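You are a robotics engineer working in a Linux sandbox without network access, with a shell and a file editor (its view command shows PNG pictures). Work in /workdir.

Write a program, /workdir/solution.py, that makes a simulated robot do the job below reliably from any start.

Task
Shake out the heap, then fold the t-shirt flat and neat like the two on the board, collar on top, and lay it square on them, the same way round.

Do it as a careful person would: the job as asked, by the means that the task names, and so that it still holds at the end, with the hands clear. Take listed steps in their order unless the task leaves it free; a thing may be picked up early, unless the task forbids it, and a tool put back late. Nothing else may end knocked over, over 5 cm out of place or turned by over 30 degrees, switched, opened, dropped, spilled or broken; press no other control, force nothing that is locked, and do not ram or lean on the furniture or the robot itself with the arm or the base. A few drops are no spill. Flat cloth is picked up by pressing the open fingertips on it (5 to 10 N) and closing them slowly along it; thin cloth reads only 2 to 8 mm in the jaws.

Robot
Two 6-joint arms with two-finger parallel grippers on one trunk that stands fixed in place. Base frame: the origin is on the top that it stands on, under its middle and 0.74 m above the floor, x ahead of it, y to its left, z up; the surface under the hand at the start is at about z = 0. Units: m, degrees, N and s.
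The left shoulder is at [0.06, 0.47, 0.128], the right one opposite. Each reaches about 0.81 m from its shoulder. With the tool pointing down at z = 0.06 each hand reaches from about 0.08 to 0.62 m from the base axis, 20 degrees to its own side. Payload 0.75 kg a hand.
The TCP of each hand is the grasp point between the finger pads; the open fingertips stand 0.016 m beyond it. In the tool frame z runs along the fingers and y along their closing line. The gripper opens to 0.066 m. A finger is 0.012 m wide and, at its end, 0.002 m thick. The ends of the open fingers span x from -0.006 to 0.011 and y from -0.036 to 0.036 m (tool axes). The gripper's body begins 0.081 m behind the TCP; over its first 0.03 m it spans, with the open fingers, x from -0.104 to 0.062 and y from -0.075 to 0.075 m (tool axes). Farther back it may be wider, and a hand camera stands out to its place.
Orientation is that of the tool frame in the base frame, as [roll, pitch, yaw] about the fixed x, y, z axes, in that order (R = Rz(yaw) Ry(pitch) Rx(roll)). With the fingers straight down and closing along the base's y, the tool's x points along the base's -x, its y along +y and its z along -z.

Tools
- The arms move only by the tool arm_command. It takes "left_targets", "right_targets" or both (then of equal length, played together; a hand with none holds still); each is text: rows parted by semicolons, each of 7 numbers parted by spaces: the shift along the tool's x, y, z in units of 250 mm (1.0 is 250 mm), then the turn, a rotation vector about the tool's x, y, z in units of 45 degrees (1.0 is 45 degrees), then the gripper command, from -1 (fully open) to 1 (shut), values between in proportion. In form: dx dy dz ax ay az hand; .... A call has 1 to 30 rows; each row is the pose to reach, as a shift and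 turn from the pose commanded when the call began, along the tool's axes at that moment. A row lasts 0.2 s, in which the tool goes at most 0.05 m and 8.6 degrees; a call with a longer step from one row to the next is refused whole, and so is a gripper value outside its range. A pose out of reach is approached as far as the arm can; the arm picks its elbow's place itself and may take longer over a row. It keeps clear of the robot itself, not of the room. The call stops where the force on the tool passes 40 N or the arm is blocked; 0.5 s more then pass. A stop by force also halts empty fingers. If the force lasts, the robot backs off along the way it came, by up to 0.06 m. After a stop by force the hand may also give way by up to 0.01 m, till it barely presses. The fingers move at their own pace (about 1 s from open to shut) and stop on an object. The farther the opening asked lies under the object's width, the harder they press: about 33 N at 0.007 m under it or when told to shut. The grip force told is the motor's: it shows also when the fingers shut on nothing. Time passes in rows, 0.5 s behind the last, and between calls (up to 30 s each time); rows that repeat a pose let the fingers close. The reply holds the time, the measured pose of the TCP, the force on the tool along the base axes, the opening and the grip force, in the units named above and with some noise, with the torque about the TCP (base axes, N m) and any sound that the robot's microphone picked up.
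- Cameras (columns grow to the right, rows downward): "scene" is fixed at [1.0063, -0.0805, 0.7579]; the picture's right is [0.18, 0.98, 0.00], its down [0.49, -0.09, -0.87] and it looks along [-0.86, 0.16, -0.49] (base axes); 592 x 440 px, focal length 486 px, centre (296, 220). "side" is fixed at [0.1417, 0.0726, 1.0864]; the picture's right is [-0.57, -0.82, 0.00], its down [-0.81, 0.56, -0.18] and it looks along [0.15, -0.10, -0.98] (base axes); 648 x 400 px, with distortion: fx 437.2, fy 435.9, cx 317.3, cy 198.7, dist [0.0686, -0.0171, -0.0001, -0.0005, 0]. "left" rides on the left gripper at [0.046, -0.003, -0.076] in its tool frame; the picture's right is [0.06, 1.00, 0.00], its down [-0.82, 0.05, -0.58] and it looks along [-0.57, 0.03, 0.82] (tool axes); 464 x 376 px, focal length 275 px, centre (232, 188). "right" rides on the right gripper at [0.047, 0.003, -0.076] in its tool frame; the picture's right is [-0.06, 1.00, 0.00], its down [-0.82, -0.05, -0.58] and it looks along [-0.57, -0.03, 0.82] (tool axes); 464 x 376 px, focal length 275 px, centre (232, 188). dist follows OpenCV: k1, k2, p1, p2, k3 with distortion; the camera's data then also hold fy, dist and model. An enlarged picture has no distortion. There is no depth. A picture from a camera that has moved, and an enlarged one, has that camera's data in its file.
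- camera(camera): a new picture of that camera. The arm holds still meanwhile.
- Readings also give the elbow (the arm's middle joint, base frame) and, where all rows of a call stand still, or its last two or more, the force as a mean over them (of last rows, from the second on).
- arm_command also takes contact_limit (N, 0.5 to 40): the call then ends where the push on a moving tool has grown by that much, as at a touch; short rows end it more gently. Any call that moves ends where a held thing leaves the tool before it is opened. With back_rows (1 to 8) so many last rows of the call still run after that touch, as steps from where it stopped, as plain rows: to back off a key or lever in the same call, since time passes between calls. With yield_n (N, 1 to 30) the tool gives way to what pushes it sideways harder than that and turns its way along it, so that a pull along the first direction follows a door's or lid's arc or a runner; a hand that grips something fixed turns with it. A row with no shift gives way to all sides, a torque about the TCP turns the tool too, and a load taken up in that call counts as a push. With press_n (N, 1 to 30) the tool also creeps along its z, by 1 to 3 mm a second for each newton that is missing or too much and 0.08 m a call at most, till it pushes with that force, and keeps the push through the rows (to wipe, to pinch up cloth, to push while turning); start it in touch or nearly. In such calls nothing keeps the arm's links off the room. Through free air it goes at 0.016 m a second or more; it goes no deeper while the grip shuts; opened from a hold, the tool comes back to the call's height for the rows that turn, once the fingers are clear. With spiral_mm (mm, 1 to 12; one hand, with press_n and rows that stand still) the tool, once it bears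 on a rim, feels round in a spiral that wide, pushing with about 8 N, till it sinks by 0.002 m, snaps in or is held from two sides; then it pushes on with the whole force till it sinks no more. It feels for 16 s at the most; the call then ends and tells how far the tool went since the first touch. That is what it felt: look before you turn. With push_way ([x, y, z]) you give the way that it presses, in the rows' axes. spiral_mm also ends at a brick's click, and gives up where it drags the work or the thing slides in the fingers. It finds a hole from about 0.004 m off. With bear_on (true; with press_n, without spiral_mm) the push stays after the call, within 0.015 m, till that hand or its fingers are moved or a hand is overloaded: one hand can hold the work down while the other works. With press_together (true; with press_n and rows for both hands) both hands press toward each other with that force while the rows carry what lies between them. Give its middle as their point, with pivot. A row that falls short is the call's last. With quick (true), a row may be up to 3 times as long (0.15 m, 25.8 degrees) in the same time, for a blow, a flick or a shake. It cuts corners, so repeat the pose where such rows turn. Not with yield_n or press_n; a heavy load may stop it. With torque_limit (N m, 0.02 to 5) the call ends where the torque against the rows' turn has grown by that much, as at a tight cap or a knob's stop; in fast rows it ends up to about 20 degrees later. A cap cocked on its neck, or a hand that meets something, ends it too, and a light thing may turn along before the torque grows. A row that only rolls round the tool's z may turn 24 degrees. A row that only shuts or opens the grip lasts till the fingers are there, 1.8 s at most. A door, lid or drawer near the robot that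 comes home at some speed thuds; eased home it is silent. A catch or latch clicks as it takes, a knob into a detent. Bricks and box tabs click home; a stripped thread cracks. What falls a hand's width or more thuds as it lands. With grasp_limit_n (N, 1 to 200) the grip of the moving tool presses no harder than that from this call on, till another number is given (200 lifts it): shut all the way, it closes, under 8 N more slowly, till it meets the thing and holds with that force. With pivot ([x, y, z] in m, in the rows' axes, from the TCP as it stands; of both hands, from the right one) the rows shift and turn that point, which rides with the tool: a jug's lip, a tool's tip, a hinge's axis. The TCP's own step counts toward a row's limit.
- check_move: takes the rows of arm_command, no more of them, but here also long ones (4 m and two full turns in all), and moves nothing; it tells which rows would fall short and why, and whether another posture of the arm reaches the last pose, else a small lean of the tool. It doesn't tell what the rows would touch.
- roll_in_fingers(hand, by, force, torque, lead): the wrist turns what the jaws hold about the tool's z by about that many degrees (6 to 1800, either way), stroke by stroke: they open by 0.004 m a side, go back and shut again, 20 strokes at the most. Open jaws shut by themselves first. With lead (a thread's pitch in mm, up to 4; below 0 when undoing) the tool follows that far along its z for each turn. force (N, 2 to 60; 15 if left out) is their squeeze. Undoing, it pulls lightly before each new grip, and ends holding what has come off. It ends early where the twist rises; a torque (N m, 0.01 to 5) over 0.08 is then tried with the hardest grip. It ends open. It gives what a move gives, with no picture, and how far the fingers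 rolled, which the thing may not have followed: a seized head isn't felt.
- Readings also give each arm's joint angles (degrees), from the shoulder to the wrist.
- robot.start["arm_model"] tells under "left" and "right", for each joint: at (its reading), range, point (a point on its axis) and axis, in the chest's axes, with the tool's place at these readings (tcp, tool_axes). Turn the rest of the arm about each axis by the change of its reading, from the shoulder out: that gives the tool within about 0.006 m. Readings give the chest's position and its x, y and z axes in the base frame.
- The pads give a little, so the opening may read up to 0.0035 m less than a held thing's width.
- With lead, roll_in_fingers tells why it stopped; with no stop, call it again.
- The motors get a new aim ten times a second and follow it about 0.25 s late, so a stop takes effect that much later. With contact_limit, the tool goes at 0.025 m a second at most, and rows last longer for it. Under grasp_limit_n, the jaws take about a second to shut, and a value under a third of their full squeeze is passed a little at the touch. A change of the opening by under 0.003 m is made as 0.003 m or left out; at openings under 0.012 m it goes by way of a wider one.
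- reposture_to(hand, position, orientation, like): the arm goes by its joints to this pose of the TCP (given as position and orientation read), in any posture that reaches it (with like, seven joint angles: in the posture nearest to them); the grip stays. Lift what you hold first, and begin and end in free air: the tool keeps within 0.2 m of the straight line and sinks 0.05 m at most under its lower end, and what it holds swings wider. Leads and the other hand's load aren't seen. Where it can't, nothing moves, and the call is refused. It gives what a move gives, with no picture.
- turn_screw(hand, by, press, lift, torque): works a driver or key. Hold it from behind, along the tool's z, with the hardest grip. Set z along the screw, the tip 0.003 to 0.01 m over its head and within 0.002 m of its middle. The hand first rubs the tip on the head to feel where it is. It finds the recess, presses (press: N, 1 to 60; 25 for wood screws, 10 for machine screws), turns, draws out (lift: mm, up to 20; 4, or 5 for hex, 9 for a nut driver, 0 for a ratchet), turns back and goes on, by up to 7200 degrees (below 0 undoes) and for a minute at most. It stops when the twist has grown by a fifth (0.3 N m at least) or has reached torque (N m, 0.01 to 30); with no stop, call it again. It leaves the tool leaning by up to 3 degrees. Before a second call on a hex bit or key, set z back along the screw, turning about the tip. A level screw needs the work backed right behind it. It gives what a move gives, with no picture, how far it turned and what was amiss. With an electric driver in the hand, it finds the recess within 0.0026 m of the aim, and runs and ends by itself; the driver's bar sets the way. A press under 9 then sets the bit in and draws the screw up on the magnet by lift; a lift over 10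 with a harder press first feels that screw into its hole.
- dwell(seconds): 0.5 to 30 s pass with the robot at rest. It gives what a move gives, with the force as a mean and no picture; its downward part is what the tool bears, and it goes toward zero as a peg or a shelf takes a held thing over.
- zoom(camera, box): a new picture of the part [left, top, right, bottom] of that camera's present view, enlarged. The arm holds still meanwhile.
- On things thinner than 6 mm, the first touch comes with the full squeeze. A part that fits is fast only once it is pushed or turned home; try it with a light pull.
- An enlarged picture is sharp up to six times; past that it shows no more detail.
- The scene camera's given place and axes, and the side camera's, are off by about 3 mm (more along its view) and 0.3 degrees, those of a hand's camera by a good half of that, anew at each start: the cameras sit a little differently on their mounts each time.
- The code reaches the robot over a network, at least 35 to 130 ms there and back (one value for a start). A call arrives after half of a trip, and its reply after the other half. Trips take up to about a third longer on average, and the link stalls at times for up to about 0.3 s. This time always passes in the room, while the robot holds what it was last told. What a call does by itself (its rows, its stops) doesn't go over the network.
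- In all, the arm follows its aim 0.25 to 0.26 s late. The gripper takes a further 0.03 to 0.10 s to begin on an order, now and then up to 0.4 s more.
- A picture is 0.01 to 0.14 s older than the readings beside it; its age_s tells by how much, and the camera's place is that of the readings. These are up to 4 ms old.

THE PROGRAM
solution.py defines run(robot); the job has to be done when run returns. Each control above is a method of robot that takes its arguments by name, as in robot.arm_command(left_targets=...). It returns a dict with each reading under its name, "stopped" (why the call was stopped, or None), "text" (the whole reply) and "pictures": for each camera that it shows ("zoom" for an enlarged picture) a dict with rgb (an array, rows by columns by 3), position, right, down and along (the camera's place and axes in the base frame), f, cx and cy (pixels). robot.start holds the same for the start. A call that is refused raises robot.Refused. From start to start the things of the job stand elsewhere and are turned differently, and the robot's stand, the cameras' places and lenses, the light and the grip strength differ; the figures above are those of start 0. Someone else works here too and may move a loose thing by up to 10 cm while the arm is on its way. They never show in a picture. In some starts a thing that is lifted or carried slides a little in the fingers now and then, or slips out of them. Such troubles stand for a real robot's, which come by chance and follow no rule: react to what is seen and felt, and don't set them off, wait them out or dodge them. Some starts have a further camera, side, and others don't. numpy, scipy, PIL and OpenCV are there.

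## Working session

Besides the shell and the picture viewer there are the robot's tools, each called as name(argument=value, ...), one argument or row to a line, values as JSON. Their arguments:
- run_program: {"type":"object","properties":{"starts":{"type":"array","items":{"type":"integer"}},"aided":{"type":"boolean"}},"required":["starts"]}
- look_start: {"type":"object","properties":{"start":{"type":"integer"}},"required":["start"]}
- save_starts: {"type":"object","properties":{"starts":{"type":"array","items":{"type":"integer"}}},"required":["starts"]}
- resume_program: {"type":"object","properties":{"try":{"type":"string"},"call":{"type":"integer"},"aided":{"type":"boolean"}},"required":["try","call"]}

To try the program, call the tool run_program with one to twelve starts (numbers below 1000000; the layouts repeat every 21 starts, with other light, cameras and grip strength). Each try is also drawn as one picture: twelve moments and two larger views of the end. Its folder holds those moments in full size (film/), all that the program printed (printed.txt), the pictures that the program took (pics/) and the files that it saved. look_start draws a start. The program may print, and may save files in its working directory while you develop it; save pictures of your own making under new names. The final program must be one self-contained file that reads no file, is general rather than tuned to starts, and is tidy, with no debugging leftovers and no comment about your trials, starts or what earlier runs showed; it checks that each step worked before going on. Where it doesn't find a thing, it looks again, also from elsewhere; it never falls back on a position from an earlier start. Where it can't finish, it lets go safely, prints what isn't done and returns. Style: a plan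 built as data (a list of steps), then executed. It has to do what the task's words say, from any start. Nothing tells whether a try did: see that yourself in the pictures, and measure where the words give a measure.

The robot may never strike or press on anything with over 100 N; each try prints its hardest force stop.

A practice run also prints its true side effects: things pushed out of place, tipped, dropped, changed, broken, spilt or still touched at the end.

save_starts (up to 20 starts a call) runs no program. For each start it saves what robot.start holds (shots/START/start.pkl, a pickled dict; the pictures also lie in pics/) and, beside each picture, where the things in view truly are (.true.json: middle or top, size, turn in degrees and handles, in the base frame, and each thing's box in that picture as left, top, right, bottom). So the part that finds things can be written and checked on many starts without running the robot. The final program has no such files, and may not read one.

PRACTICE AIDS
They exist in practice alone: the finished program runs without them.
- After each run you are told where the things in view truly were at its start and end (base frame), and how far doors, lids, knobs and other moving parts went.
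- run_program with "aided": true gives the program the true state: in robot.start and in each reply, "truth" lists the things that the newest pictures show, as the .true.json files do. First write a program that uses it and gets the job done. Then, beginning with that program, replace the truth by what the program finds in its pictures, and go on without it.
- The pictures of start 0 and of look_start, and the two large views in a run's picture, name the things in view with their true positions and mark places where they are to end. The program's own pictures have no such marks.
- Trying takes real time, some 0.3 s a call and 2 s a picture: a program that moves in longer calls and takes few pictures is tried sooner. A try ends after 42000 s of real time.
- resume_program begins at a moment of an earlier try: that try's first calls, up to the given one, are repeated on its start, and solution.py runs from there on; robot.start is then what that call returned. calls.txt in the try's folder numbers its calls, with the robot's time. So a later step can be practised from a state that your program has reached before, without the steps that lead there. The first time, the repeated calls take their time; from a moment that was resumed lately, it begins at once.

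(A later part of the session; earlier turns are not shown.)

```bash
cd /workdir; cat src/a_base.py src/f_board.py
```

```text
"""Shake out a heaped T-shirt, fold it and lay it on the pile of folded ones.

Lengths are in metres and angles in degrees, in the robot's base frame. A place on the shirt
is given as (s, t) from its middle: t runs toward the collar, s to the right of that, seen from above.
"""
import contextlib
import functools
import itertools

import cv2
import numpy as np
from scipy import ndimage, optimize
from scipy.spatial.transform import Rotation

# The robot.
HANDS = ('left', 'right')
SHOULDER = {'left': np.array([0.06, 0.47, 0.128]), 'right': np.array([0.06, -0.47, 0.128])}
UPPER_ARM, FOREARM, HAND, FINGERTIP = 0.3058, 0.3, 0.2, 0.016
JAWS, EMPTY_JAWS, ROW_TIME = 0.066, 0.0004, 0.2
CLUTTER = 0.095  # nothing on the table stands higher
MAST = [((0, 0, 0), (0, 0, 0.05), 0.05), ((0, 0, 0.08), (-0.16, 0, 0.58), 0.032), ((-0.135, -0.04, 0.67), (-0.135, 0, 0.67), 0.075)]
HAND_BALLS = np.array([(0, -0.018, -0.01, 0.012), (0, 0.018, -0.01, 0.012), (0, -0.035, -0.056, 0.02), (0, 0.035, -0.056, 0.02),
                       (0, -0.05, -0.115, 0.028), (0, 0.05, -0.115, 0.028), (-0.077, 0, -0.115, 0.03), (0.04, 0, -0.11, 0.024),
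                       (0, 0, -0.165, 0.04), (0, 0, -0.216, 0.035)])

# The shirt: half of its body, one sleeve, and the folded ones on the pile.
SIDE, HEM, COLLAR = 0.168, -0.22, 0.22
BODY = np.array([(0, HEM), (SIDE, HEM), (SIDE, 0.185), (0.054, COLLAR), (0, 0.2)])
SLEEVE = np.array([(SIDE, 0.06), (0.212, 0.035), (0.265, 0.135), (SIDE, 0.185)])
FOLDED, BOARD, PILE_TOP, THICKNESS = np.array([0.215, 0.244]), np.array([0.24, 0.29]), 0.05, 0.025
INSET, PINCH = 0.02, 0.036  # an edge is pinched this far inside, from this opening
SIDE_FOLD, LENGTH = FOLDED[0] / 2, 0.24  # the cross fold lies that far from the collar
FOLD_GRIPS = np.array([0.022, 0.18])  # a side fold is held that far from the cross fold
HEM_GRIP, CUFF_GRIP, SHOULDER_GRIP = np.array([(0.154, -0.206), (0.245, 0.12), (0.15, 0.168)])

# The map of the table: rows run along x, columns along y.
CELL, ORIGIN, CELLS = 0.0025, np.array([-0.58, -0.52]), 480
GRID = ORIGIN + CELL * np.stack(np.mgrid[:CELLS, :CELLS], -1)


class Trouble(Exception):
    """A step did not work as planned."""


class Miss(Trouble):
    """A step did not get hold of the shirt, and can simply be begun again."""


def require(condition, complaint):
    if not condition:
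        raise Trouble(complaint)


def unit(v):
    return np.asarray(v, float) / (np.linalg.norm(v, axis=-1, keepdims=True) + 1e-12)


def heading(angle):
    return np.stack([np.cos(np.radians(angle)), np.sin(np.radians(angle))], -1)


def bearing(v):
    v = np.asarray(v)
    return np.degrees(np.arctan2(v[..., 1], v[..., 0]))


def wrap(angle, period=360):
    return (angle + period / 2) % period - period / 2


def distance(a, b):
    return np.linalg.norm(np.asarray(a) - b, axis=-1)


def raised(xy, z):
    xy = np.asarray(xy, float)
    return np.concatenate([xy, np.zeros_like(xy[..., :1]) + np.asarray(z)[..., None]], -1)


def from_segment(points, a, b):
    a, along = np.asarray(a, float), np.subtract(b, a)
    share = np.clip((points - a) @ along / (along @ along + 1e-12), 0, 1)
    return distance(points, a + share[..., None] * along)


def lookup(field, xy):
    cell = np.clip(np.rint((np.asarray(xy)[..., :2] - ORIGIN) / CELL).astype(int), 0, CELLS - 1)
    return field[cell[..., 0], cell[..., 1]]


def painted(polygon):
    cells = np.rint((np.asarray(polygon)[:, ::-1] - ORIGIN[::-1]) / CELL * 16).astype(np.int32)
    return cv2.fillPoly(np.zeros((CELLS, CELLS), np.uint8), [cells], 1, shift=4) > 0


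def depth_in(mask):
    """Distance from the mask's border: positive inside, negative outside."""
    inside, outside = (cv2.distanceTransform(m.astype(np.uint8), cv2.DIST_L2, 5) for m in (mask, ~mask))
    return np.clip(np.where(mask, inside - 0.5, 0.5 - outside) * CELL, -9, 9)


def grown(mask, by):
    return depth_in(mask) > -by


def largest(mask, weight=None):
    labels, count = ndimage.label(mask)
    if not count:
        return mask
    return labels == 1 + np.argmax(ndimage.sum(mask if weight is None else weight, labels, range(1, count + 1)))


def hull(mask):
    return painted(cv2.convexHull(GRID[mask].astype(np.float32))[:, 0]) if mask.any() else mask


def area(mask):
    return mask.sum() * CELL ** 2


class Frame:
    """Places (s, t) on the table: t runs from the origin in the direction of the angle, s to the right of it."""

    def __init__(self, origin, angle):
        self.origin, self.angle = np.array(origin, float), angle
        self.axes = heading(np.array([angle - 90, angle]))

    def place(self, local):
        return self.origin + np.asarray(local) @ self.axes

    def local(self, place):
        return (np.asarray(place) - self.origin) @ self.axes.T


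BAY = Frame((0.015, 0.18), -5)  # beside the mast, where both hands reach the pile


def lattice(half_s, half_t, step):
    s, t = (np.linspace(-half, half, 2 * int(round(half / step)) + 1) for half in (half_s, half_t))
    return np.stack(np.meshgrid(s, t), -1).reshape(-1, 2)


def corners(frame, size):
    return frame.place(np.array([(-1, -1), (1, -1), (1, 1), (-1, 1)]) * size / 2)


def best_frame(rate, middle, angles, reach, step):
    """The best of the frames near a place, and its rating. rate is given a map from local places to rows of places."""
    origins, best = middle + lattice(reach, reach, step), (-np.inf, None)
    for angle in angles:
        ratings = rate(lambda local: origins[:, None] + Frame((0, 0), angle).place(np.reshape(local, (-1, 2))))
        if ratings.max() > best[0]:
            best = ratings.max(), Frame(origins[ratings.argmax()], angle)
    return best[1], best[0]


SHOWN, TAPER = np.array([0.205, 0.231]), 0.06  # the pile's outline, which narrows toward its lower end
STEPS = np.arange(14) * 0.015  # how far a stroke has gone
PULLING, DRIFT = 0.0, 0.12
DRAG_FORCE, DRAG_OPENING, GYRATION = 9, PINCH, 0.155  # friction holds the board back as if at that radius


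class Glimpse:
    """The pile as a camera shows it near where it is expected: the rays to its outline and the places of its print."""

    def __init__(self, sight, tint, expected, margin, fingertips=None):
        self.eye, self.pivot = sight.eye, fingertips
        searched = sight.seen & sight.behind(expected, margin)
        red = sight.coloured(tint) & searched
        self.cloth = largest(closed(red, 0.012), red)
        require(area(self.cloth) > 0.008, 'the pile is not seen')
        self.marks = GRID[(depth_in(self.cloth) > 0.008) & (sight.light > -0.45) & (sight.strength < 0.2)]
        edge = outline(self.cloth)[::2]
        fingers = grown(depth_in((sight.light < -0.75) & (sight.strength < 0.25)) > 0.018, 0.022)
        hidden = ~searched | (~sight.clear if fingertips is None else fingers)
        self.rays = raised(edge[~lookup(grown(hidden, 0.006), edge)], sight.height) - sight.eye

    def places(self, height, tilt=(0, 0, 0)):
        """Where the rays meet a level. A hand is turned by an unknown tilt about its fingertips."""
        eye, rays = self.eye, self.rays
        if self.pivot is not None:
            turn = Rotation.from_rotvec(tilt)
            eye, rays = self.pivot + turn.apply(eye - self.pivot), turn.apply(rays)
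        return eye[:2] + rays[:, :2] * ((height - eye[2]) / rays[:, 2:])

    def rough_frame(self):
        """The print lies toward the hem."""
        require(len(self.marks) > 20, 'the way round of the pile is not seen')
        middle, _, angle = cv2.minAreaRect(GRID[self.cloth].astype(np.float32))
        away = bearing(middle - self.marks.mean(0))
        return Frame(middle, away + wrap(angle - away, 90))


def outside(glimpses, pile, top, size=SHOWN, tilt=(0, 0, 0)):
    """How far each ray passes outside the pile, along s and along t, at the level where it comes closest."""
    levels = [np.vstack([glimpse.places(height, tilt) for glimpse in glimpses]) for height in np.linspace(0.018, top - 0.01, 3)]
    local = pile.local(levels)
    off = abs(local) - size / 2 + np.maximum(-local[..., 1:], 0) * (TAPER, 0)
    return off[off.max(2).argmin(0), np.arange(off.shape[1])]


def fit_pile(glimpses, guess, top):
    """The pile's frame that agrees best with the glimpses."""
    def off(values):
        return outside(glimpses, Frame(values[:2], values[2]), top, values[3:5], values[5:])

    def misses(values):
        return np.r_[off(values).max(1), (values[3:5] - SHOWN).repeat(20) * 0.3, values[5:] * 0.1]

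    require(sum(len(glimpse.rays) for glimpse in glimpses) > 40, 'the pile is not seen')
    values = [*guess.origin, guess.angle, *SHOWN, 0, 0, 0]
    for loss in ('soft_l1', 'cauchy'):
        values = optimize.least_squares(misses, values, loss=loss, f_scale=0.003, x_scale=[1, 1, 300, 1, 1, 3, 3, 3]).x
    fitting = (abs(off(values)) < 0.006) & (off(values) < 0.006).all(1, keepdims=True)
    require(fitting.any(1).mean() > 0.5 and fitting.sum(0).min() > 20, 'the pile is not made out')
    return Frame(values[:2], values[2])


class Strokes:
    """The ways to drag the board with one hand. A stroke takes a hitch some way, both in the board's own axes, and so
    moves the board along an arc. Places are complex here: t - is."""

    def __init__(self):
        s, t, self.ways = np.transpose([(s, t, way) for s, t in lattice(0.065, 0.08, 0.07) for way in range(0, 360, 15)])
        self.hitches, way = t - 1j * s, np.exp(1j * np.radians(self.ways))
        rates = (self.hitches.conj() * way).imag / (GYRATION ** 2 + abs(self.hitches) ** 2)
        self.turns, self.pushing = rates[:, None] * STEPS, np.maximum(-(self.hitches.conj() * way).real, 0) / 0.08
        self.shifts = (way - 1j * rates * self.hitches)[:, None] * STEPS * np.exp(0.5j * self.turns) * np.sinc(self.turns / 2 / np.pi)

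    def frames(self, start, kind, steps):
        shifts = self.shifts[kind, :steps + 1]
        return [Frame(start.place((-shift.imag, shift.real)), start.angle + np.degrees(turn)) for shift, turn in zip(shifts, self.turns[kind])]

    def search(self, start, goal, discs):
        """The first strokes (kind, steps) of the best ways to the goal that keep the board off the discs (x, y, radius)."""
        places, angles, costs = np.array([complex(*start.origin)]), np.radians([start.angle]), np.zeros(1)
        firsts, found = None, []
        for _ in range(4):
            places = places[:, None, None] + np.exp(1j * angles)[:, None, None] * self.shifts
            angles = angles[:, None, None] + self.turns
            facing = np.exp(1j * angles)
            hand = places + facing * self.hitches[:, None]
            lack = np.maximum(abs(abs(hand - complex(*SHOULDER['left'][:2])) - 0.38) - 0.18, 0) + np.maximum(0.11 - abs(hand + 0.01), 0)
            for x, y, radius in discs:
                local = (complex(x, y) - places) / facing
                gap = np.hypot(np.maximum(abs(local.real) - BOARD[1] / 2, 0), np.maximum(abs(local.imag) - BOARD[0] / 2, 0))
                lack += np.maximum(radius + DRIFT * STEPS - gap, 0)
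            costs = (costs[:, None, None] + 0.02 + (0.1 + PULLING * self.pushing[:, None]) * STEPS + 4 * lack.cumsum(2) + (STEPS == 0)).ravel()
            places, angles = places.ravel(), angles.ravel()
            left = np.hypot(abs(places - complex(*goal.origin)), 0.1 * wrap(angles - np.radians(goal.angle), 2 * np.pi))
            best = np.argsort(costs + left)[:30000]
            cells = np.rint(np.column_stack([places[best].real, places[best].imag, 0.25 * angles[best]]) / 0.015)
            best = best[np.sort(np.unique(cells, axis=0, return_index=True)[1])[:600000 // self.turns.size]]
            firsts = best if firsts is None else firsts[best // self.turns.size]
            places, angles, costs = places[best], angles[best], costs[best]
            found += zip(costs + 3 * left[best], firsts)
        return [divmod(first, len(STEPS)) for first in dict.fromkeys(first for _, first in sorted(found))]


class Board:
    """Finds the board with the pile, and slides it about with the left hand. Only that hand reaches it where it belongs."""

    def __init__(self, arms, eyes, hands):
        self.arms, self.eyes, self.hands = arms, eyes, hands
        self.home, self.top, self.strokes = None, PILE_TOP, Strokes()

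    def glimpse(self, expected, margin, back, height):
        """Look at a place with the left hand's camera, from nearer its shoulder."""
        back = min(back, distance(expected.origin, SHOULDER['left'][:2]) - 0.21)
        spot = Frame(expected.origin, azimuth('left', expected.origin)).place((0, -back))
        tilt = max(bearing((height + 0.045, back + 0.046)) - 47, -22)
        there = {'left': pose(raised(spot, height), tilt=tilt, opening=JAWS)}
        self.arms.move(*self.hands.release(['left']), leg(there, 0.5, swing=True), leg(there, rows=2))
        return Glimpse(self.eyes.sight('left', PILE_TOP - 0.005), self.eyes.tint, expected, margin, self.arms.measured('left')[:3])

    def from_afar(self, expected, margin):
        """The glimpses of the fixed cameras."""
        self.hands.park()
        glimpses = []
        for camera in self.eyes.cameras:
            with contextlib.suppress(Trouble):
                glimpses.append(Glimpse(self.eyes.sight(camera, PILE_TOP - 0.005), self.eyes.tint, expected, margin))
        return glimpses

    def locate(self, expected, margin=0.05):
        """Find the pile near where it is expected: with the fixed cameras and, if they do not make it out, the hand's as well."""
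        glimpses = self.from_afar(expected, margin)
        with contextlib.suppress(Trouble):
            return self.eyes.note_pile(fit_pile(glimpses, expected, self.top))
        glimpses += [self.glimpse(expected, margin + 0.03, *view) for view in ((0.2, 0.27), (0.1, 0.27), (0.2, 0.13))]
        self.eyes.note_pile(fit_pile(glimpses, expected, self.top))

    def find(self):
        """Find the pile afresh: first where it was, or where the fixed cameras saw other cloth, then all round behind the mast."""
        seen = sorted((GRID[blob].mean(0) for blob in blobs(self.eyes.elsewhere & grown(self.eyes.top, 0.1), 0.004)), key=np.linalg.norm)
        guesses = [place for place in seen if distance(place, SHOULDER['left'][:2]) < 0.65][:1]
        guesses += [SHOULDER['left'][:2] + 0.45 * heading(angle) for angle in (-135, -165, -110)]
        for guess in ([self.eyes.pile.origin] if self.eyes.pile else []) + guesses:
            with contextlib.suppress(Trouble):
                middle = GRID[self.glimpse(Frame(guess, 0), 0.15, 0.2, 0.27).cloth].mean(0)
                return self.locate(self.glimpse(Frame(middle, 0), 0.12, 0.2, 0.27).rough_frame())
        raise Trouble('the pile is not found')

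    def handling(self, kind, frames):
        """The hand's poses for a stroke."""
        hitch, height = self.strokes.hitches[kind], PILE_TOP - 0.008
        ways, leans = np.transpose(list(itertools.product(range(0, 360, 45), (0, -15, 15))))
        poses = np.stack([standing('left', raised(frame.place((-hitch.imag, hitch.real)), height), frame.angle + ways, leans, DRAG_OPENING)
                          for frame in frames], 1)
        gaps = clearance('left', poses.reshape(-1, 7), []).reshape(len(poses), -1).min(1)
        best = np.argmin(60 * np.maximum(0.025 - gaps, 0) + abs(leans) / 25 + (poses[:, :, ROLL] ** 2).max(1) / 130 ** 2)
        require(gaps[best] > 0.004, 'the hand has no room')
        return poses[best]

    def stroke(self, poses):
        """Press the fingertips on the pile and take it along."""
        above, near = ({'left': changed(poses[0], z=poses[0, Z] + height)} for height in (0.12, self.top - 0.01))
        self.arms.move(*self.hands.release(['left']), leg(above, 0.6, swing=True), leg(near, 0.3))
        poses[:, :2] += self.arms.aim['left'][:2] - self.arms.measured('left')[:2]
        self.arms.move(leg({'left': poses[0]}, 0.1), leg({'left': poses[0]}, rows=4), press_n=DRAG_FORCE)
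        poses[:, Z] = self.arms.aim['left'][Z]
        self.arms.move(*(leg({'left': p}, 0.1) for p in poses[1:]), leg({'left': poses[-1]}), press_n=DRAG_FORCE)

    def is_at(self, goal, shift, turn):
        return distance(self.eyes.pile.origin, goal.origin) < shift and abs(wrap(self.eyes.pile.angle - goal.angle)) < turn

    def bring(self, goal, shift, turn, cloth=()):
        """Slide the board till it is that near the goal, looking after each stroke. It keeps off the robot and the cloth."""
        discs = [(0, 0, MAST[0][2] + 0.004), (*SHOULDER['left'][:2], 0.118)] + [(*place, 0.008) for place in cloth]
        for _ in range(9):
            if self.is_at(goal, shift, turn):
                return
            for kind, steps in self.strokes.search(self.eyes.pile, goal, discs)[:30]:
                frames = self.strokes.frames(self.eyes.pile, kind, steps)
                with contextlib.suppress(Trouble):
                    poses = self.handling(kind, frames)
                    break
            else:
                raise Trouble('there is no way to move the board')
            self.stroke(poses)
            self.locate(frames[-1])
        require(self.is_at(goal, shift, turn), 'the board does not get to its place')
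```

```bash
cd /workdir; cat src/b_arms.py src/c_eyes.py
```

```text
# Poses. A pose is the place of the fingertips, three angles and the opening of the jaws. The tilt leans
# the fingers away from their shoulder, the lean sideways, and the roll turns the hand about them.
X, Y, Z, TILT, LEAN, ROLL, OPENING = range(7)


def pose(place, tilt=0, lean=0, roll=0, opening=0):
    return np.array([*place, tilt, lean, roll, opening], float)


def changed(old, xy=None, z=None, tilt=None, lean=None, roll=None, opening=None):
    new = old.copy()
    for part, value in zip((np.s_[:2], Z, TILT, LEAN, ROLL, OPENING), (xy, z, tilt, lean, roll, opening)):
        if value is not None:
            new[..., part] = value
    return new


def other(hand):
    return HANDS[hand == 'left']


def azimuth(hand, place):
    return bearing(np.asarray(place)[..., :2] - SHOULDER[hand][:2])


def tool_axes(hand, poses):
    angles = np.column_stack([azimuth(hand, poses), 180 - poses[:, TILT], poses[:, LEAN]])
    roll = Rotation.from_euler('z', poses[:, ROLL, None], degrees=True)
    return (Rotation.from_euler('ZYX', angles, degrees=True) * roll).as_matrix()


def poses_from(hand, tip, axes, opening):
    """The poses with the fingertips at one place and the given stack of tool axes."""
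    own = Rotation.from_euler('z', -azimuth(hand, tip), degrees=True) * Rotation.from_matrix(axes)
    return np.array([pose(tip, wrap(180 - a), b, c, opening) for a, b, c in own.as_euler('YXZ', degrees=True)])


def skeleton(hand, poses):
    """Tool axes, wrist and elbow for each pose, and whether the joints allow it."""
    axes = tool_axes(hand, poses)
    wrist = poses[:, :3] - (HAND + FINGERTIP) * axes[:, :, 2]
    arm = wrist - SHOULDER[hand]
    span = np.linalg.norm(arm, axis=1)
    out = np.linalg.norm(arm[:, :2], axis=1)
    upper = np.arctan2(out, arm[:, 2]) - np.arccos(np.clip((UPPER_ARM ** 2 + span ** 2 - FOREARM ** 2) / (2 * UPPER_ARM * span), -1, 1))
    elbow = SHOULDER[hand] + UPPER_ARM * raised(unit(arm[:, :2]) * np.sin(upper)[:, None], np.cos(upper))
    forearm, hinge = unit(wrist - elbow), unit(np.cross((0, 0, 1), arm))
    along, under, aside = ((way * axes[:, :, 2]).sum(1) for way in (forearm, np.cross(hinge, forearm), hinge))
    bend, twist = np.degrees([np.arccos(along.clip(-1, 1)), abs(np.arctan2(aside, under))])
    ahead = (arm[:, :2] * heading(azimuth(hand, poses))).sum(1)
    allowed = (span < 0.598) & (span > 0.13) & (ahead > 0.08) & (abs(np.degrees(upper) + 5) < 82) & (bend > 9) & (bend < 121)
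    return axes, wrist, elbow, allowed & (twist < 70) & (abs(poses[:, ROLL]) + twist < 165)


def balls(hand, poses):
    """The hand and its arm as balls: their centres for each pose, and their radii."""
    axes, wrist, elbow, _ = skeleton(hand, poses)
    centres = poses[:, None, :3] + np.einsum('nij,kj->nki', axes, HAND_BALLS[:, :3])
    links = [a + (b - a) * share for a, b in ((wrist, elbow), (elbow, SHOULDER[hand])) for share in np.arange(1, 7) / 6]
    return np.concatenate([centres, np.stack(links, 1)], 1), np.r_[HAND_BALLS[:, 3], [0.033] * len(links)]


def clearance(hand, poses, room):
    """The gap that each pose leaves to the robot and to the room: maps of the distance from things, with their heights."""
    centres, radii = balls(hand, poses)
    gaps = [from_segment(centres, a, b) - radii - radius for a, b, radius in MAST]
    centres, radii = centres[:, :len(HAND_BALLS)], HAND_BALLS[:, 3]
    for shoulder in SHOULDER.values():
        gaps.append(from_segment(centres, shoulder * [1, 1, -1], shoulder) - radii - 0.075)
        gaps.append(np.maximum(distance(centres[..., :2], shoulder[:2]) - 0.115, centres[..., 2] - 0.035) - radii)
    gaps += [np.maximum(lookup(field, centres), centres[..., 2] - height) - radii for field, height in room]
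    gaps.append((centres[..., 2] - radii)[:, 2:])
    _, wrist, _, allowed = skeleton(hand, poses)
    return np.where(allowed, np.minimum(np.concatenate(gaps, 1).min(1), 0.592 - distance(wrist, SHOULDER[hand])), -1)


def gap_between(poses):
    """The gap between the two arms, for each pair of their poses."""
    (a, radii), (b, _) = (balls(hand, poses[hand]) for hand in HANDS)
    squares = (a * a).sum(2)[:, :, None] + (b * b).sum(2)[:, None] - 2 * a @ b.transpose(0, 2, 1)
    return (np.sqrt(abs(squares)) - radii[:, None] - radii).min((1, 2))


def leg(poses, speed=0.25, swing=False, rows=1):
    """A stretch of a move: a pose for each moving hand, reached on a line or by a swing round its shoulder."""
    return dict(poses=poses, speed=speed, swing=swing, rows=rows)


SHARES = np.linspace(0, 1, 21)
SHIFTS = np.array([pose((0, 0, 0), tilt, lean) for tilt in range(-56, 81, 8) for lean in range(-36, 37, 12)])


def between(hand, start, end, swing):
    """Poses from start to end that bend round the mast. In a wide swing the arm draws in first, to pass the other arm."""
    poses = changed(start + (end - start) * SHARES[:, None], opening=end[OPENING])
    centre, angles = SHOULDER[hand][:2], azimuth(hand, [start, end])
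    if swing and np.ptp(angles) > 15:
        first, last = distance([start[:2], end[:2]], centre)
        radii = np.interp(SHARES, (0, 0.35, 0.65, 1), (first, min(first, 0.32), min(last, 0.32), last))
        poses[:, :2] = centre + heading(np.interp(SHARES, (0.2, 0.8), angles)) * radii[:, None]
    aside = poses[:, :2] - np.column_stack([np.interp(poses[:, Z], (0.08, 0.58), (0, MAST[1][1][0])), 0 * SHARES])
    gaps = distance(aside, 0)
    poses[:, :2] += unit(aside) * np.maximum(min(gaps[0], gaps[-1], 0.14) - gaps, 0)[:, None]
    return poses


def eased(hand, poses, rivals, room, margin):
    """The poses, tilted and leant as little and as smoothly as it takes to keep in reach and clear of the other arm's."""
    def gaps(own, others):
        return np.minimum(clearance(hand, own, room), gap_between({hand: own, other(hand): others}) - 0.008)

    plain = gaps(poses, rivals)
    short, possible = distance(poses[0, :3], poses[-1, :3]) < 0.05, clearance(hand, poses[-1:], [])[0] > margin - 0.014
    ends_well = possible and (short or plain[-1] > -0.01)
    if ends_well and (short or plain.min() >= min(plain[0], plain[-1], margin) - 0.002):
        return poses
    trials = poses[1:, None] + SHIFTS
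    trials[abs(trials[..., LEAN]) < 6, LEAN] = 0
    lack = np.clip(margin + 0.003 - gaps(trials.reshape(-1, 7), np.repeat(rivals[1:], len(SHIFTS), 0)), 0, 0.06)
    costs = 2000 * lack.reshape(len(trials), -1) + distance(SHIFTS, 0) / 50
    if ends_well:
        trials[-1], costs[-1] = poses[-1], 1000 * distance(SHIFTS, 0)
    changes = (distance(SHIFTS[:, None], SHIFTS) / 12) ** 2
    totals, onward = [changes[distance(SHIFTS, 0).argmin()] + costs[0]], 0
    for cost in costs[1:]:
        totals.append((totals[-1] + changes).min(1) + cost)
    for i in reversed(range(len(costs))):
        best = np.argmin(totals[i] + onward)
        poses[i + 1], onward = trials[i, best], changes[best]
    return poses


def path(start, legs, room, margin):
    """The poses of each hand, row by row, from the start poses on, and the number of the leg that each row belongs to."""
    rows, numbers = {hand: start[hand][None] for hand in HANDS}, [0]
    for number, stretch in enumerate(legs):
        fine = {hand: between(hand, rows[hand][-1], stretch['poses'].get(hand, rows[hand][-1]), stretch['swing']) for hand in HANDS}
        step, turn = min(stretch['speed'] * ROW_TIME, 0.14), np.clip(stretch['speed'] * 50, 7.5, 22)
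        effort = 1e-6
        for hand in stretch['poses']:
            poses = fine[hand] = eased(hand, fine[hand], fine[other(hand)], room, margin)
            turns = Rotation.from_matrix(tool_axes(hand, poses))
            effort = np.maximum(effort, distance(poses[1:, :3], poses[:-1, :3]) / step)
            effort = np.maximum(effort, np.degrees((turns[1:] * turns[:-1].inv()).magnitude()) / turn)
        effort = np.r_[0, effort.cumsum()]
        count = max(stretch['rows'], int(np.ceil(effort[-1] - 0.02)))
        marks = np.arange(1, count + 1) / count * effort[-1]
        for hand in HANDS:
            rows[hand] = np.vstack([rows[hand], np.column_stack([np.interp(marks, effort, part) for part in fine[hand].T])])
        numbers += [number] * count
    return rows, numbers


class Arms:
    """Moves the hands along legs and keeps track of what they were told and where they are."""

    def __init__(self, robot):
        self.robot, self.reading, self.room = robot, robot.start, []
        self.aim = {hand: self.measured(hand) for hand in HANDS}
        for hand in HANDS:
            self.aim[hand][OPENING] = JAWS if self.aim[hand][OPENING] > 0.02 else 0

    def measured(self, hand):
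        axes = Rotation.from_euler('xyz', self.reading[hand + '_orientation'], degrees=True).as_matrix()
        tip = self.reading[hand + '_position'] + FINGERTIP * axes[:, 2]
        return poses_from(hand, tip, axes[None], self.reading[hand + '_opening'])[0]

    def holds(self, hand):
        return self.aim[hand][OPENING] == 0 and self.reading[hand + '_opening'] > EMPTY_JAWS

    def move(self, *legs, **options):
        """Play the legs. Where an arm falls short, go on from there with a wider berth."""
        for margin in (0.012, 0.03, 0.045):
            rows, numbers = path(self.aim, legs, self.room, margin)
            rows = {hand: rows[hand] for hand in HANDS if any(hand in stretch['poses'] for stretch in legs)}
            done = self.play(rows, options)
            if done == len(numbers) - 1:
                return
            off = sum(distance(poses[done:, :3], self.aim[hand][:3]) for hand, poses in rows.items())
            legs = legs[numbers[min(done + off.argmin() + 1, len(numbers) - 1)]:]
        raise Trouble('a move fell short')

    def play(self, rows, options):
        """Send the rows in as few calls as may be. Tells how many were surely reached."""
        turns = [Rotation.from_matrix(tool_axes(hand, poses)) for hand, poses in rows.items()]
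        first, total = 0, len(turns[0]) - 1
        while first < total:
            last = min(first + 30, total)
            while any((turn[first:last + 1] * turn[first].inv()).magnitude().max() > 2.9 for turn in turns):
                last -= 1
            if not self.send({hand: poses[first:last + 1] for hand, poses in rows.items()}, options):
                break
            first = last
        return first

    def send(self, rows, options):
        targets, quick = {}, False
        for hand, poses in rows.items():
            axes = tool_axes(hand, poses)
            shifts = (poses[:, :3] - FINGERTIP * axes[:, :, 2] - poses[0, :3] + FINGERTIP * axes[0, :, 2]) @ axes[0]
            turns = Rotation.from_matrix(axes[0].T @ axes)
            quick |= distance(shifts[1:], shifts[:-1]).max() > 0.0495 or (turns[1:] * turns[:-1].inv()).magnitude().max() > 0.148
            table = np.column_stack([shifts / 0.25, turns.as_rotvec() * 4 / np.pi, 1 - 2 * poses[:, OPENING] / JAWS])[1:]
            targets[hand + '_targets'] = '; '.join(' '.join(f'{value:.5f}' for value in row) for row in table)
        try:
            self.reading = self.robot.arm_command(**targets, **options, **({'quick': True} if quick else {}))
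        except self.robot.Refused as refusal:
            raise Trouble(f'a move was refused: {refusal}')
        stopped, pressed = self.reading['stopped'], 'press_n' in options
        lag = max(distance(self.measured(hand)[:3], poses[-1, :3]) for hand, poses in rows.items())
        short = lag > (0.02 if 'out of reach' in self.reading['text'] else 0.08) and not pressed
        for hand, poses in rows.items():
            self.aim[hand] = poses[-1].copy()
            if stopped or short or pressed:
                self.aim[hand][:OPENING] = self.measured(hand)[:OPENING]
            if stopped or short:
                self.aim[hand][OPENING] = poses[np.argmin(distance(poses[:, :3], self.aim[hand][:3])), OPENING]
        require(not stopped, f'a move was stopped: {stopped}')
        return not short
def project(picture, points):
    offset = points - np.asarray(picture['position'])
    depth = np.maximum(offset @ picture['along'], 1e-3)
    x, y = offset @ picture['right'] / depth, offset @ picture['down'] / depth
    if picture.get('dist') is not None:
        k1, k2, p1, p2, k3 = picture['dist']
        r = np.minimum(x * x + y * y, 1.5)
        scale = 1 + k1 * r + k2 * r ** 2 + k3 * r ** 3
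        x, y = x * scale + 2 * p1 * x * y + p2 * (r + 2 * x * x), y * scale + p1 * (r + 2 * y * y) + 2 * p2 * x * y
    return picture['f'] * x + picture['cx'], picture.get('fy', picture['f']) * y + picture['cy']


class Sight:
    """A picture laid out on the map at some height, with its light and tint measured against the table's."""

    def __init__(self, picture, height, robot_balls):
        self.eye, self.height = np.asarray(picture['position']), height
        rows, columns = picture['rgb'].shape[:2]
        screen = np.zeros((rows, columns), np.uint8)
        for centre, radius in robot_balls:
            depth = (centre - self.eye) @ picture['along']
            if depth > 0.02:
                cv2.circle(screen, [int(w) for w in project(picture, centre)], int(picture['f'] * (radius + 0.03) / depth), 1, -1)
        u, v = (np.clip(w - 0.5, -1, 4000).astype(np.float32) for w in project(picture, raised(GRID, height)))
        self.seen = (u > 1) & (u < columns - 2) & (v > 1) & (v < rows - 2)
        image = cv2.remap(picture['rgb'].astype(np.float32), u, v, cv2.INTER_LINEAR, borderMode=cv2.BORDER_REPLICATE)
        image = cv2.GaussianBlur(image, (0, 0), 0.8) + 4
        near = image[self.seen & (distance(GRID, 0) < 0.4)]
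        white = np.median(near[near.min(1) >= np.percentile(near.min(1), 60)], 0) if len(near) else np.full(3, 150)
        shade = np.log(image / white)
        self.light = shade.mean(2)
        self.tint = shade - self.light[..., None]
        self.strength = np.linalg.norm(self.tint, axis=2)
        dull = (self.light < -0.45) & (self.strength < 0.35)
        self.clear = self.seen & ~grown(dull & (cv2.remap(screen, u, v, cv2.INTER_NEAREST) > 0), 0.006)

    def coloured(self, tint):
        share = self.tint @ tint / (tint @ tint)
        off = np.linalg.norm(self.tint - share[..., None] * tint, axis=2)
        return self.seen & (share > 0.38) & (off < 0.45 * share * np.linalg.norm(tint)) & (self.light > -2.2)

    def behind(self, pile, margin):
        """The part of the map that the pile hides, with a margin round it."""
        rays = np.vstack([raised(corners(pile, FOLDED + 2 * margin), z) for z in (0.01, PILE_TOP + THICKNESS)]) - self.eye
        places = self.eye[:2] + rays[:, :2] * ((self.height - self.eye[2]) / rays[:, 2:])
        return painted(cv2.convexHull(places.astype(np.float32))[:, 0])

    def bare_table(self):
        """The smooth grey surface round the robot's foot."""
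        plain = self.seen & (self.strength < 0.075) & (abs(self.light + 0.08) < 0.4)
        for field, blur, limit in ((self.light, 0.9, 0.011), (self.tint[..., 0] - self.tint[..., 2], 2.0, 0.006)):
            plain &= np.hypot(*np.gradient(cv2.GaussianBlur(field, (0, 0), blur))) < limit
        labels, _ = ndimage.label(depth_in(~grown(~grown(plain, 0.003), 0.003)) > 0.014)
        return grown(np.isin(labels, labels[distance(GRID, 0) < 0.22]) & (labels > 0), 0.021)


def closed(mask, by):
    """The mask with its narrow gaps and small holes filled."""
    labels, _ = ndimage.label(depth_in(grown(mask, by)) <= by)
    return mask | (labels == 0) | (np.bincount(labels.ravel()) * CELL ** 2 < 0.006)[labels]


def blobs(mask, least):
    labels, count = ndimage.label(mask)
    return [labels == i for i in 1 + np.flatnonzero(np.bincount(labels.ravel())[1:] * CELL ** 2 > least)]


def outline(mask):
    contours, _ = cv2.findContours(mask.astype(np.uint8), cv2.RETR_EXTERNAL, cv2.CHAIN_APPROX_NONE)
    return ORIGIN + CELL * max(contours, key=len)[:, 0, ::-1]


class View:
    """The shirt as it lies: where there is cloth, where its print shows, and where there is surely none."""

    def __init__(self, cloth, marks, known, table, height):
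        self.cloth, self.marks, self.bare, self.table, self.height = cloth, marks, known & table & ~cloth, table, height
        self.middle = GRID[cloth].mean(0)


def fused(sights, masks, gap=0):
    """The first camera has its say wherever it has a clear view; the next fills in. Hidden strips are bridged."""
    mask, known = np.zeros((2, CELLS, CELLS), bool)
    for sight, own in zip(sights, masks):
        mask |= own & ~known
        known |= sight.clear
    return closed(mask | (closed(mask, 0.06) & ~known), gap) if gap else mask


class Eyes:
    """Keeps the map of the table and finds the shirt on it."""

    def __init__(self, robot, arms):
        self.robot, self.arms, self.pile = robot, arms, None
        self.cameras = [name for name in ('side', 'scene') if name in robot.start['pictures']]

    def sight(self, camera, height=0.005):
        body = [(centre, radius) for a, b, radius in MAST for centre in np.linspace(a, b, 14)]
        for hand in HANDS:
            centres, radii = balls(hand, self.arms.measured(hand)[None])
            body += zip(centres[0], radii)
        return Sight(self.robot.camera(camera=camera)['pictures'][camera], height, body)

    def survey(self):
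        """Learn the free table, the cloth's tint and which cloth is the heap."""
        sights = [self.sight(camera) for camera in self.cameras]
        table = largest(fused(sights, [sight.bare_table() for sight in sights], 0.012) | (distance(GRID, 0) < 0.1))
        if area(table) < 0.1:
            raise Trouble('the table is not seen')
        self.top = hull(table)
        inner = depth_in(self.top) > 0.03
        vivid = np.vstack([sight.tint[inner & sight.seen & (sight.light > -1.6) & (sight.strength > 0.4)] for sight in sights])
        if len(vivid) * CELL ** 2 < 0.003:
            raise Trouble('no cloth is seen')
        self.tint = np.median(vivid, 0)
        cloth = fused(sights, [sight.coloured(self.tint) for sight in sights])
        things = [blob for blob in blobs(closed(cloth, 0.008), 0.004) if area(blob & inner) > 0.004]
        if not things:
            raise Trouble('no heap is seen')
        heap = min(things, key=lambda blob: distance(GRID[blob].mean(0), SHOULDER['right'][:2]))
        self.elsewhere = grown(np.any([np.zeros_like(heap), *blobs(cloth & ~heap, 0.001)], 0), 0.015)
        self.table = closed(table | (grown(heap, 0.05) & self.top), 0.012) & (distance(GRID, 0) > MAST[0][2])
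        self.room, self.sweep = depth_in(self.table), depth_in(self.table | ~inner)
        self.arms.room = [(self.sweep, CLUTTER)]

    def note_pile(self, pile):
        self.pile = pile
        free = (self.arms.room[0][0] > 0) | (distance(GRID, pile.origin) < 0.27)
        self.arms.room = [(depth_in(free), CLUTTER), (depth_in(~painted(corners(pile, FOLDED))), PILE_TOP - 0.01)]

    def has_moved(self, view, places):
        """Whether the cloth's outline near the places is no longer the view's."""
        now, near = self.look(view.height), np.any([distance(GRID, place[:2]) < 0.1 for place in places], 0)
        differs = (now.cloth & (depth_in(view.bare) > 0.012)) | (now.bare & (depth_in(view.cloth) > 0.012))
        return area(differs & near) > 0.0015

    def look(self, height=0.005):
        sights = [self.sight(camera, height) for camera in self.cameras]
        for sight in sights if self.pile else ():
            sight.seen &= ~sight.behind(self.pile, 0.012)
            sight.clear &= sight.seen
        known = np.any([sight.clear for sight in sights], 0)
        cloth = fused(sights, [sight.coloured(self.tint) & ~self.elsewhere for sight in sights], 0.008)
        cloth = largest(cloth, cloth & self.top)
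        if area(cloth) < 0.004:
            raise Trouble('the shirt is not seen')
        white = fused(sights, [sight.clear & (sight.light > -0.45) & (sight.strength < 0.2) for sight in sights])
        return View(cloth, white & (depth_in(cloth & (self.room > 0.012)) > 0.008), known, self.table, height)
```

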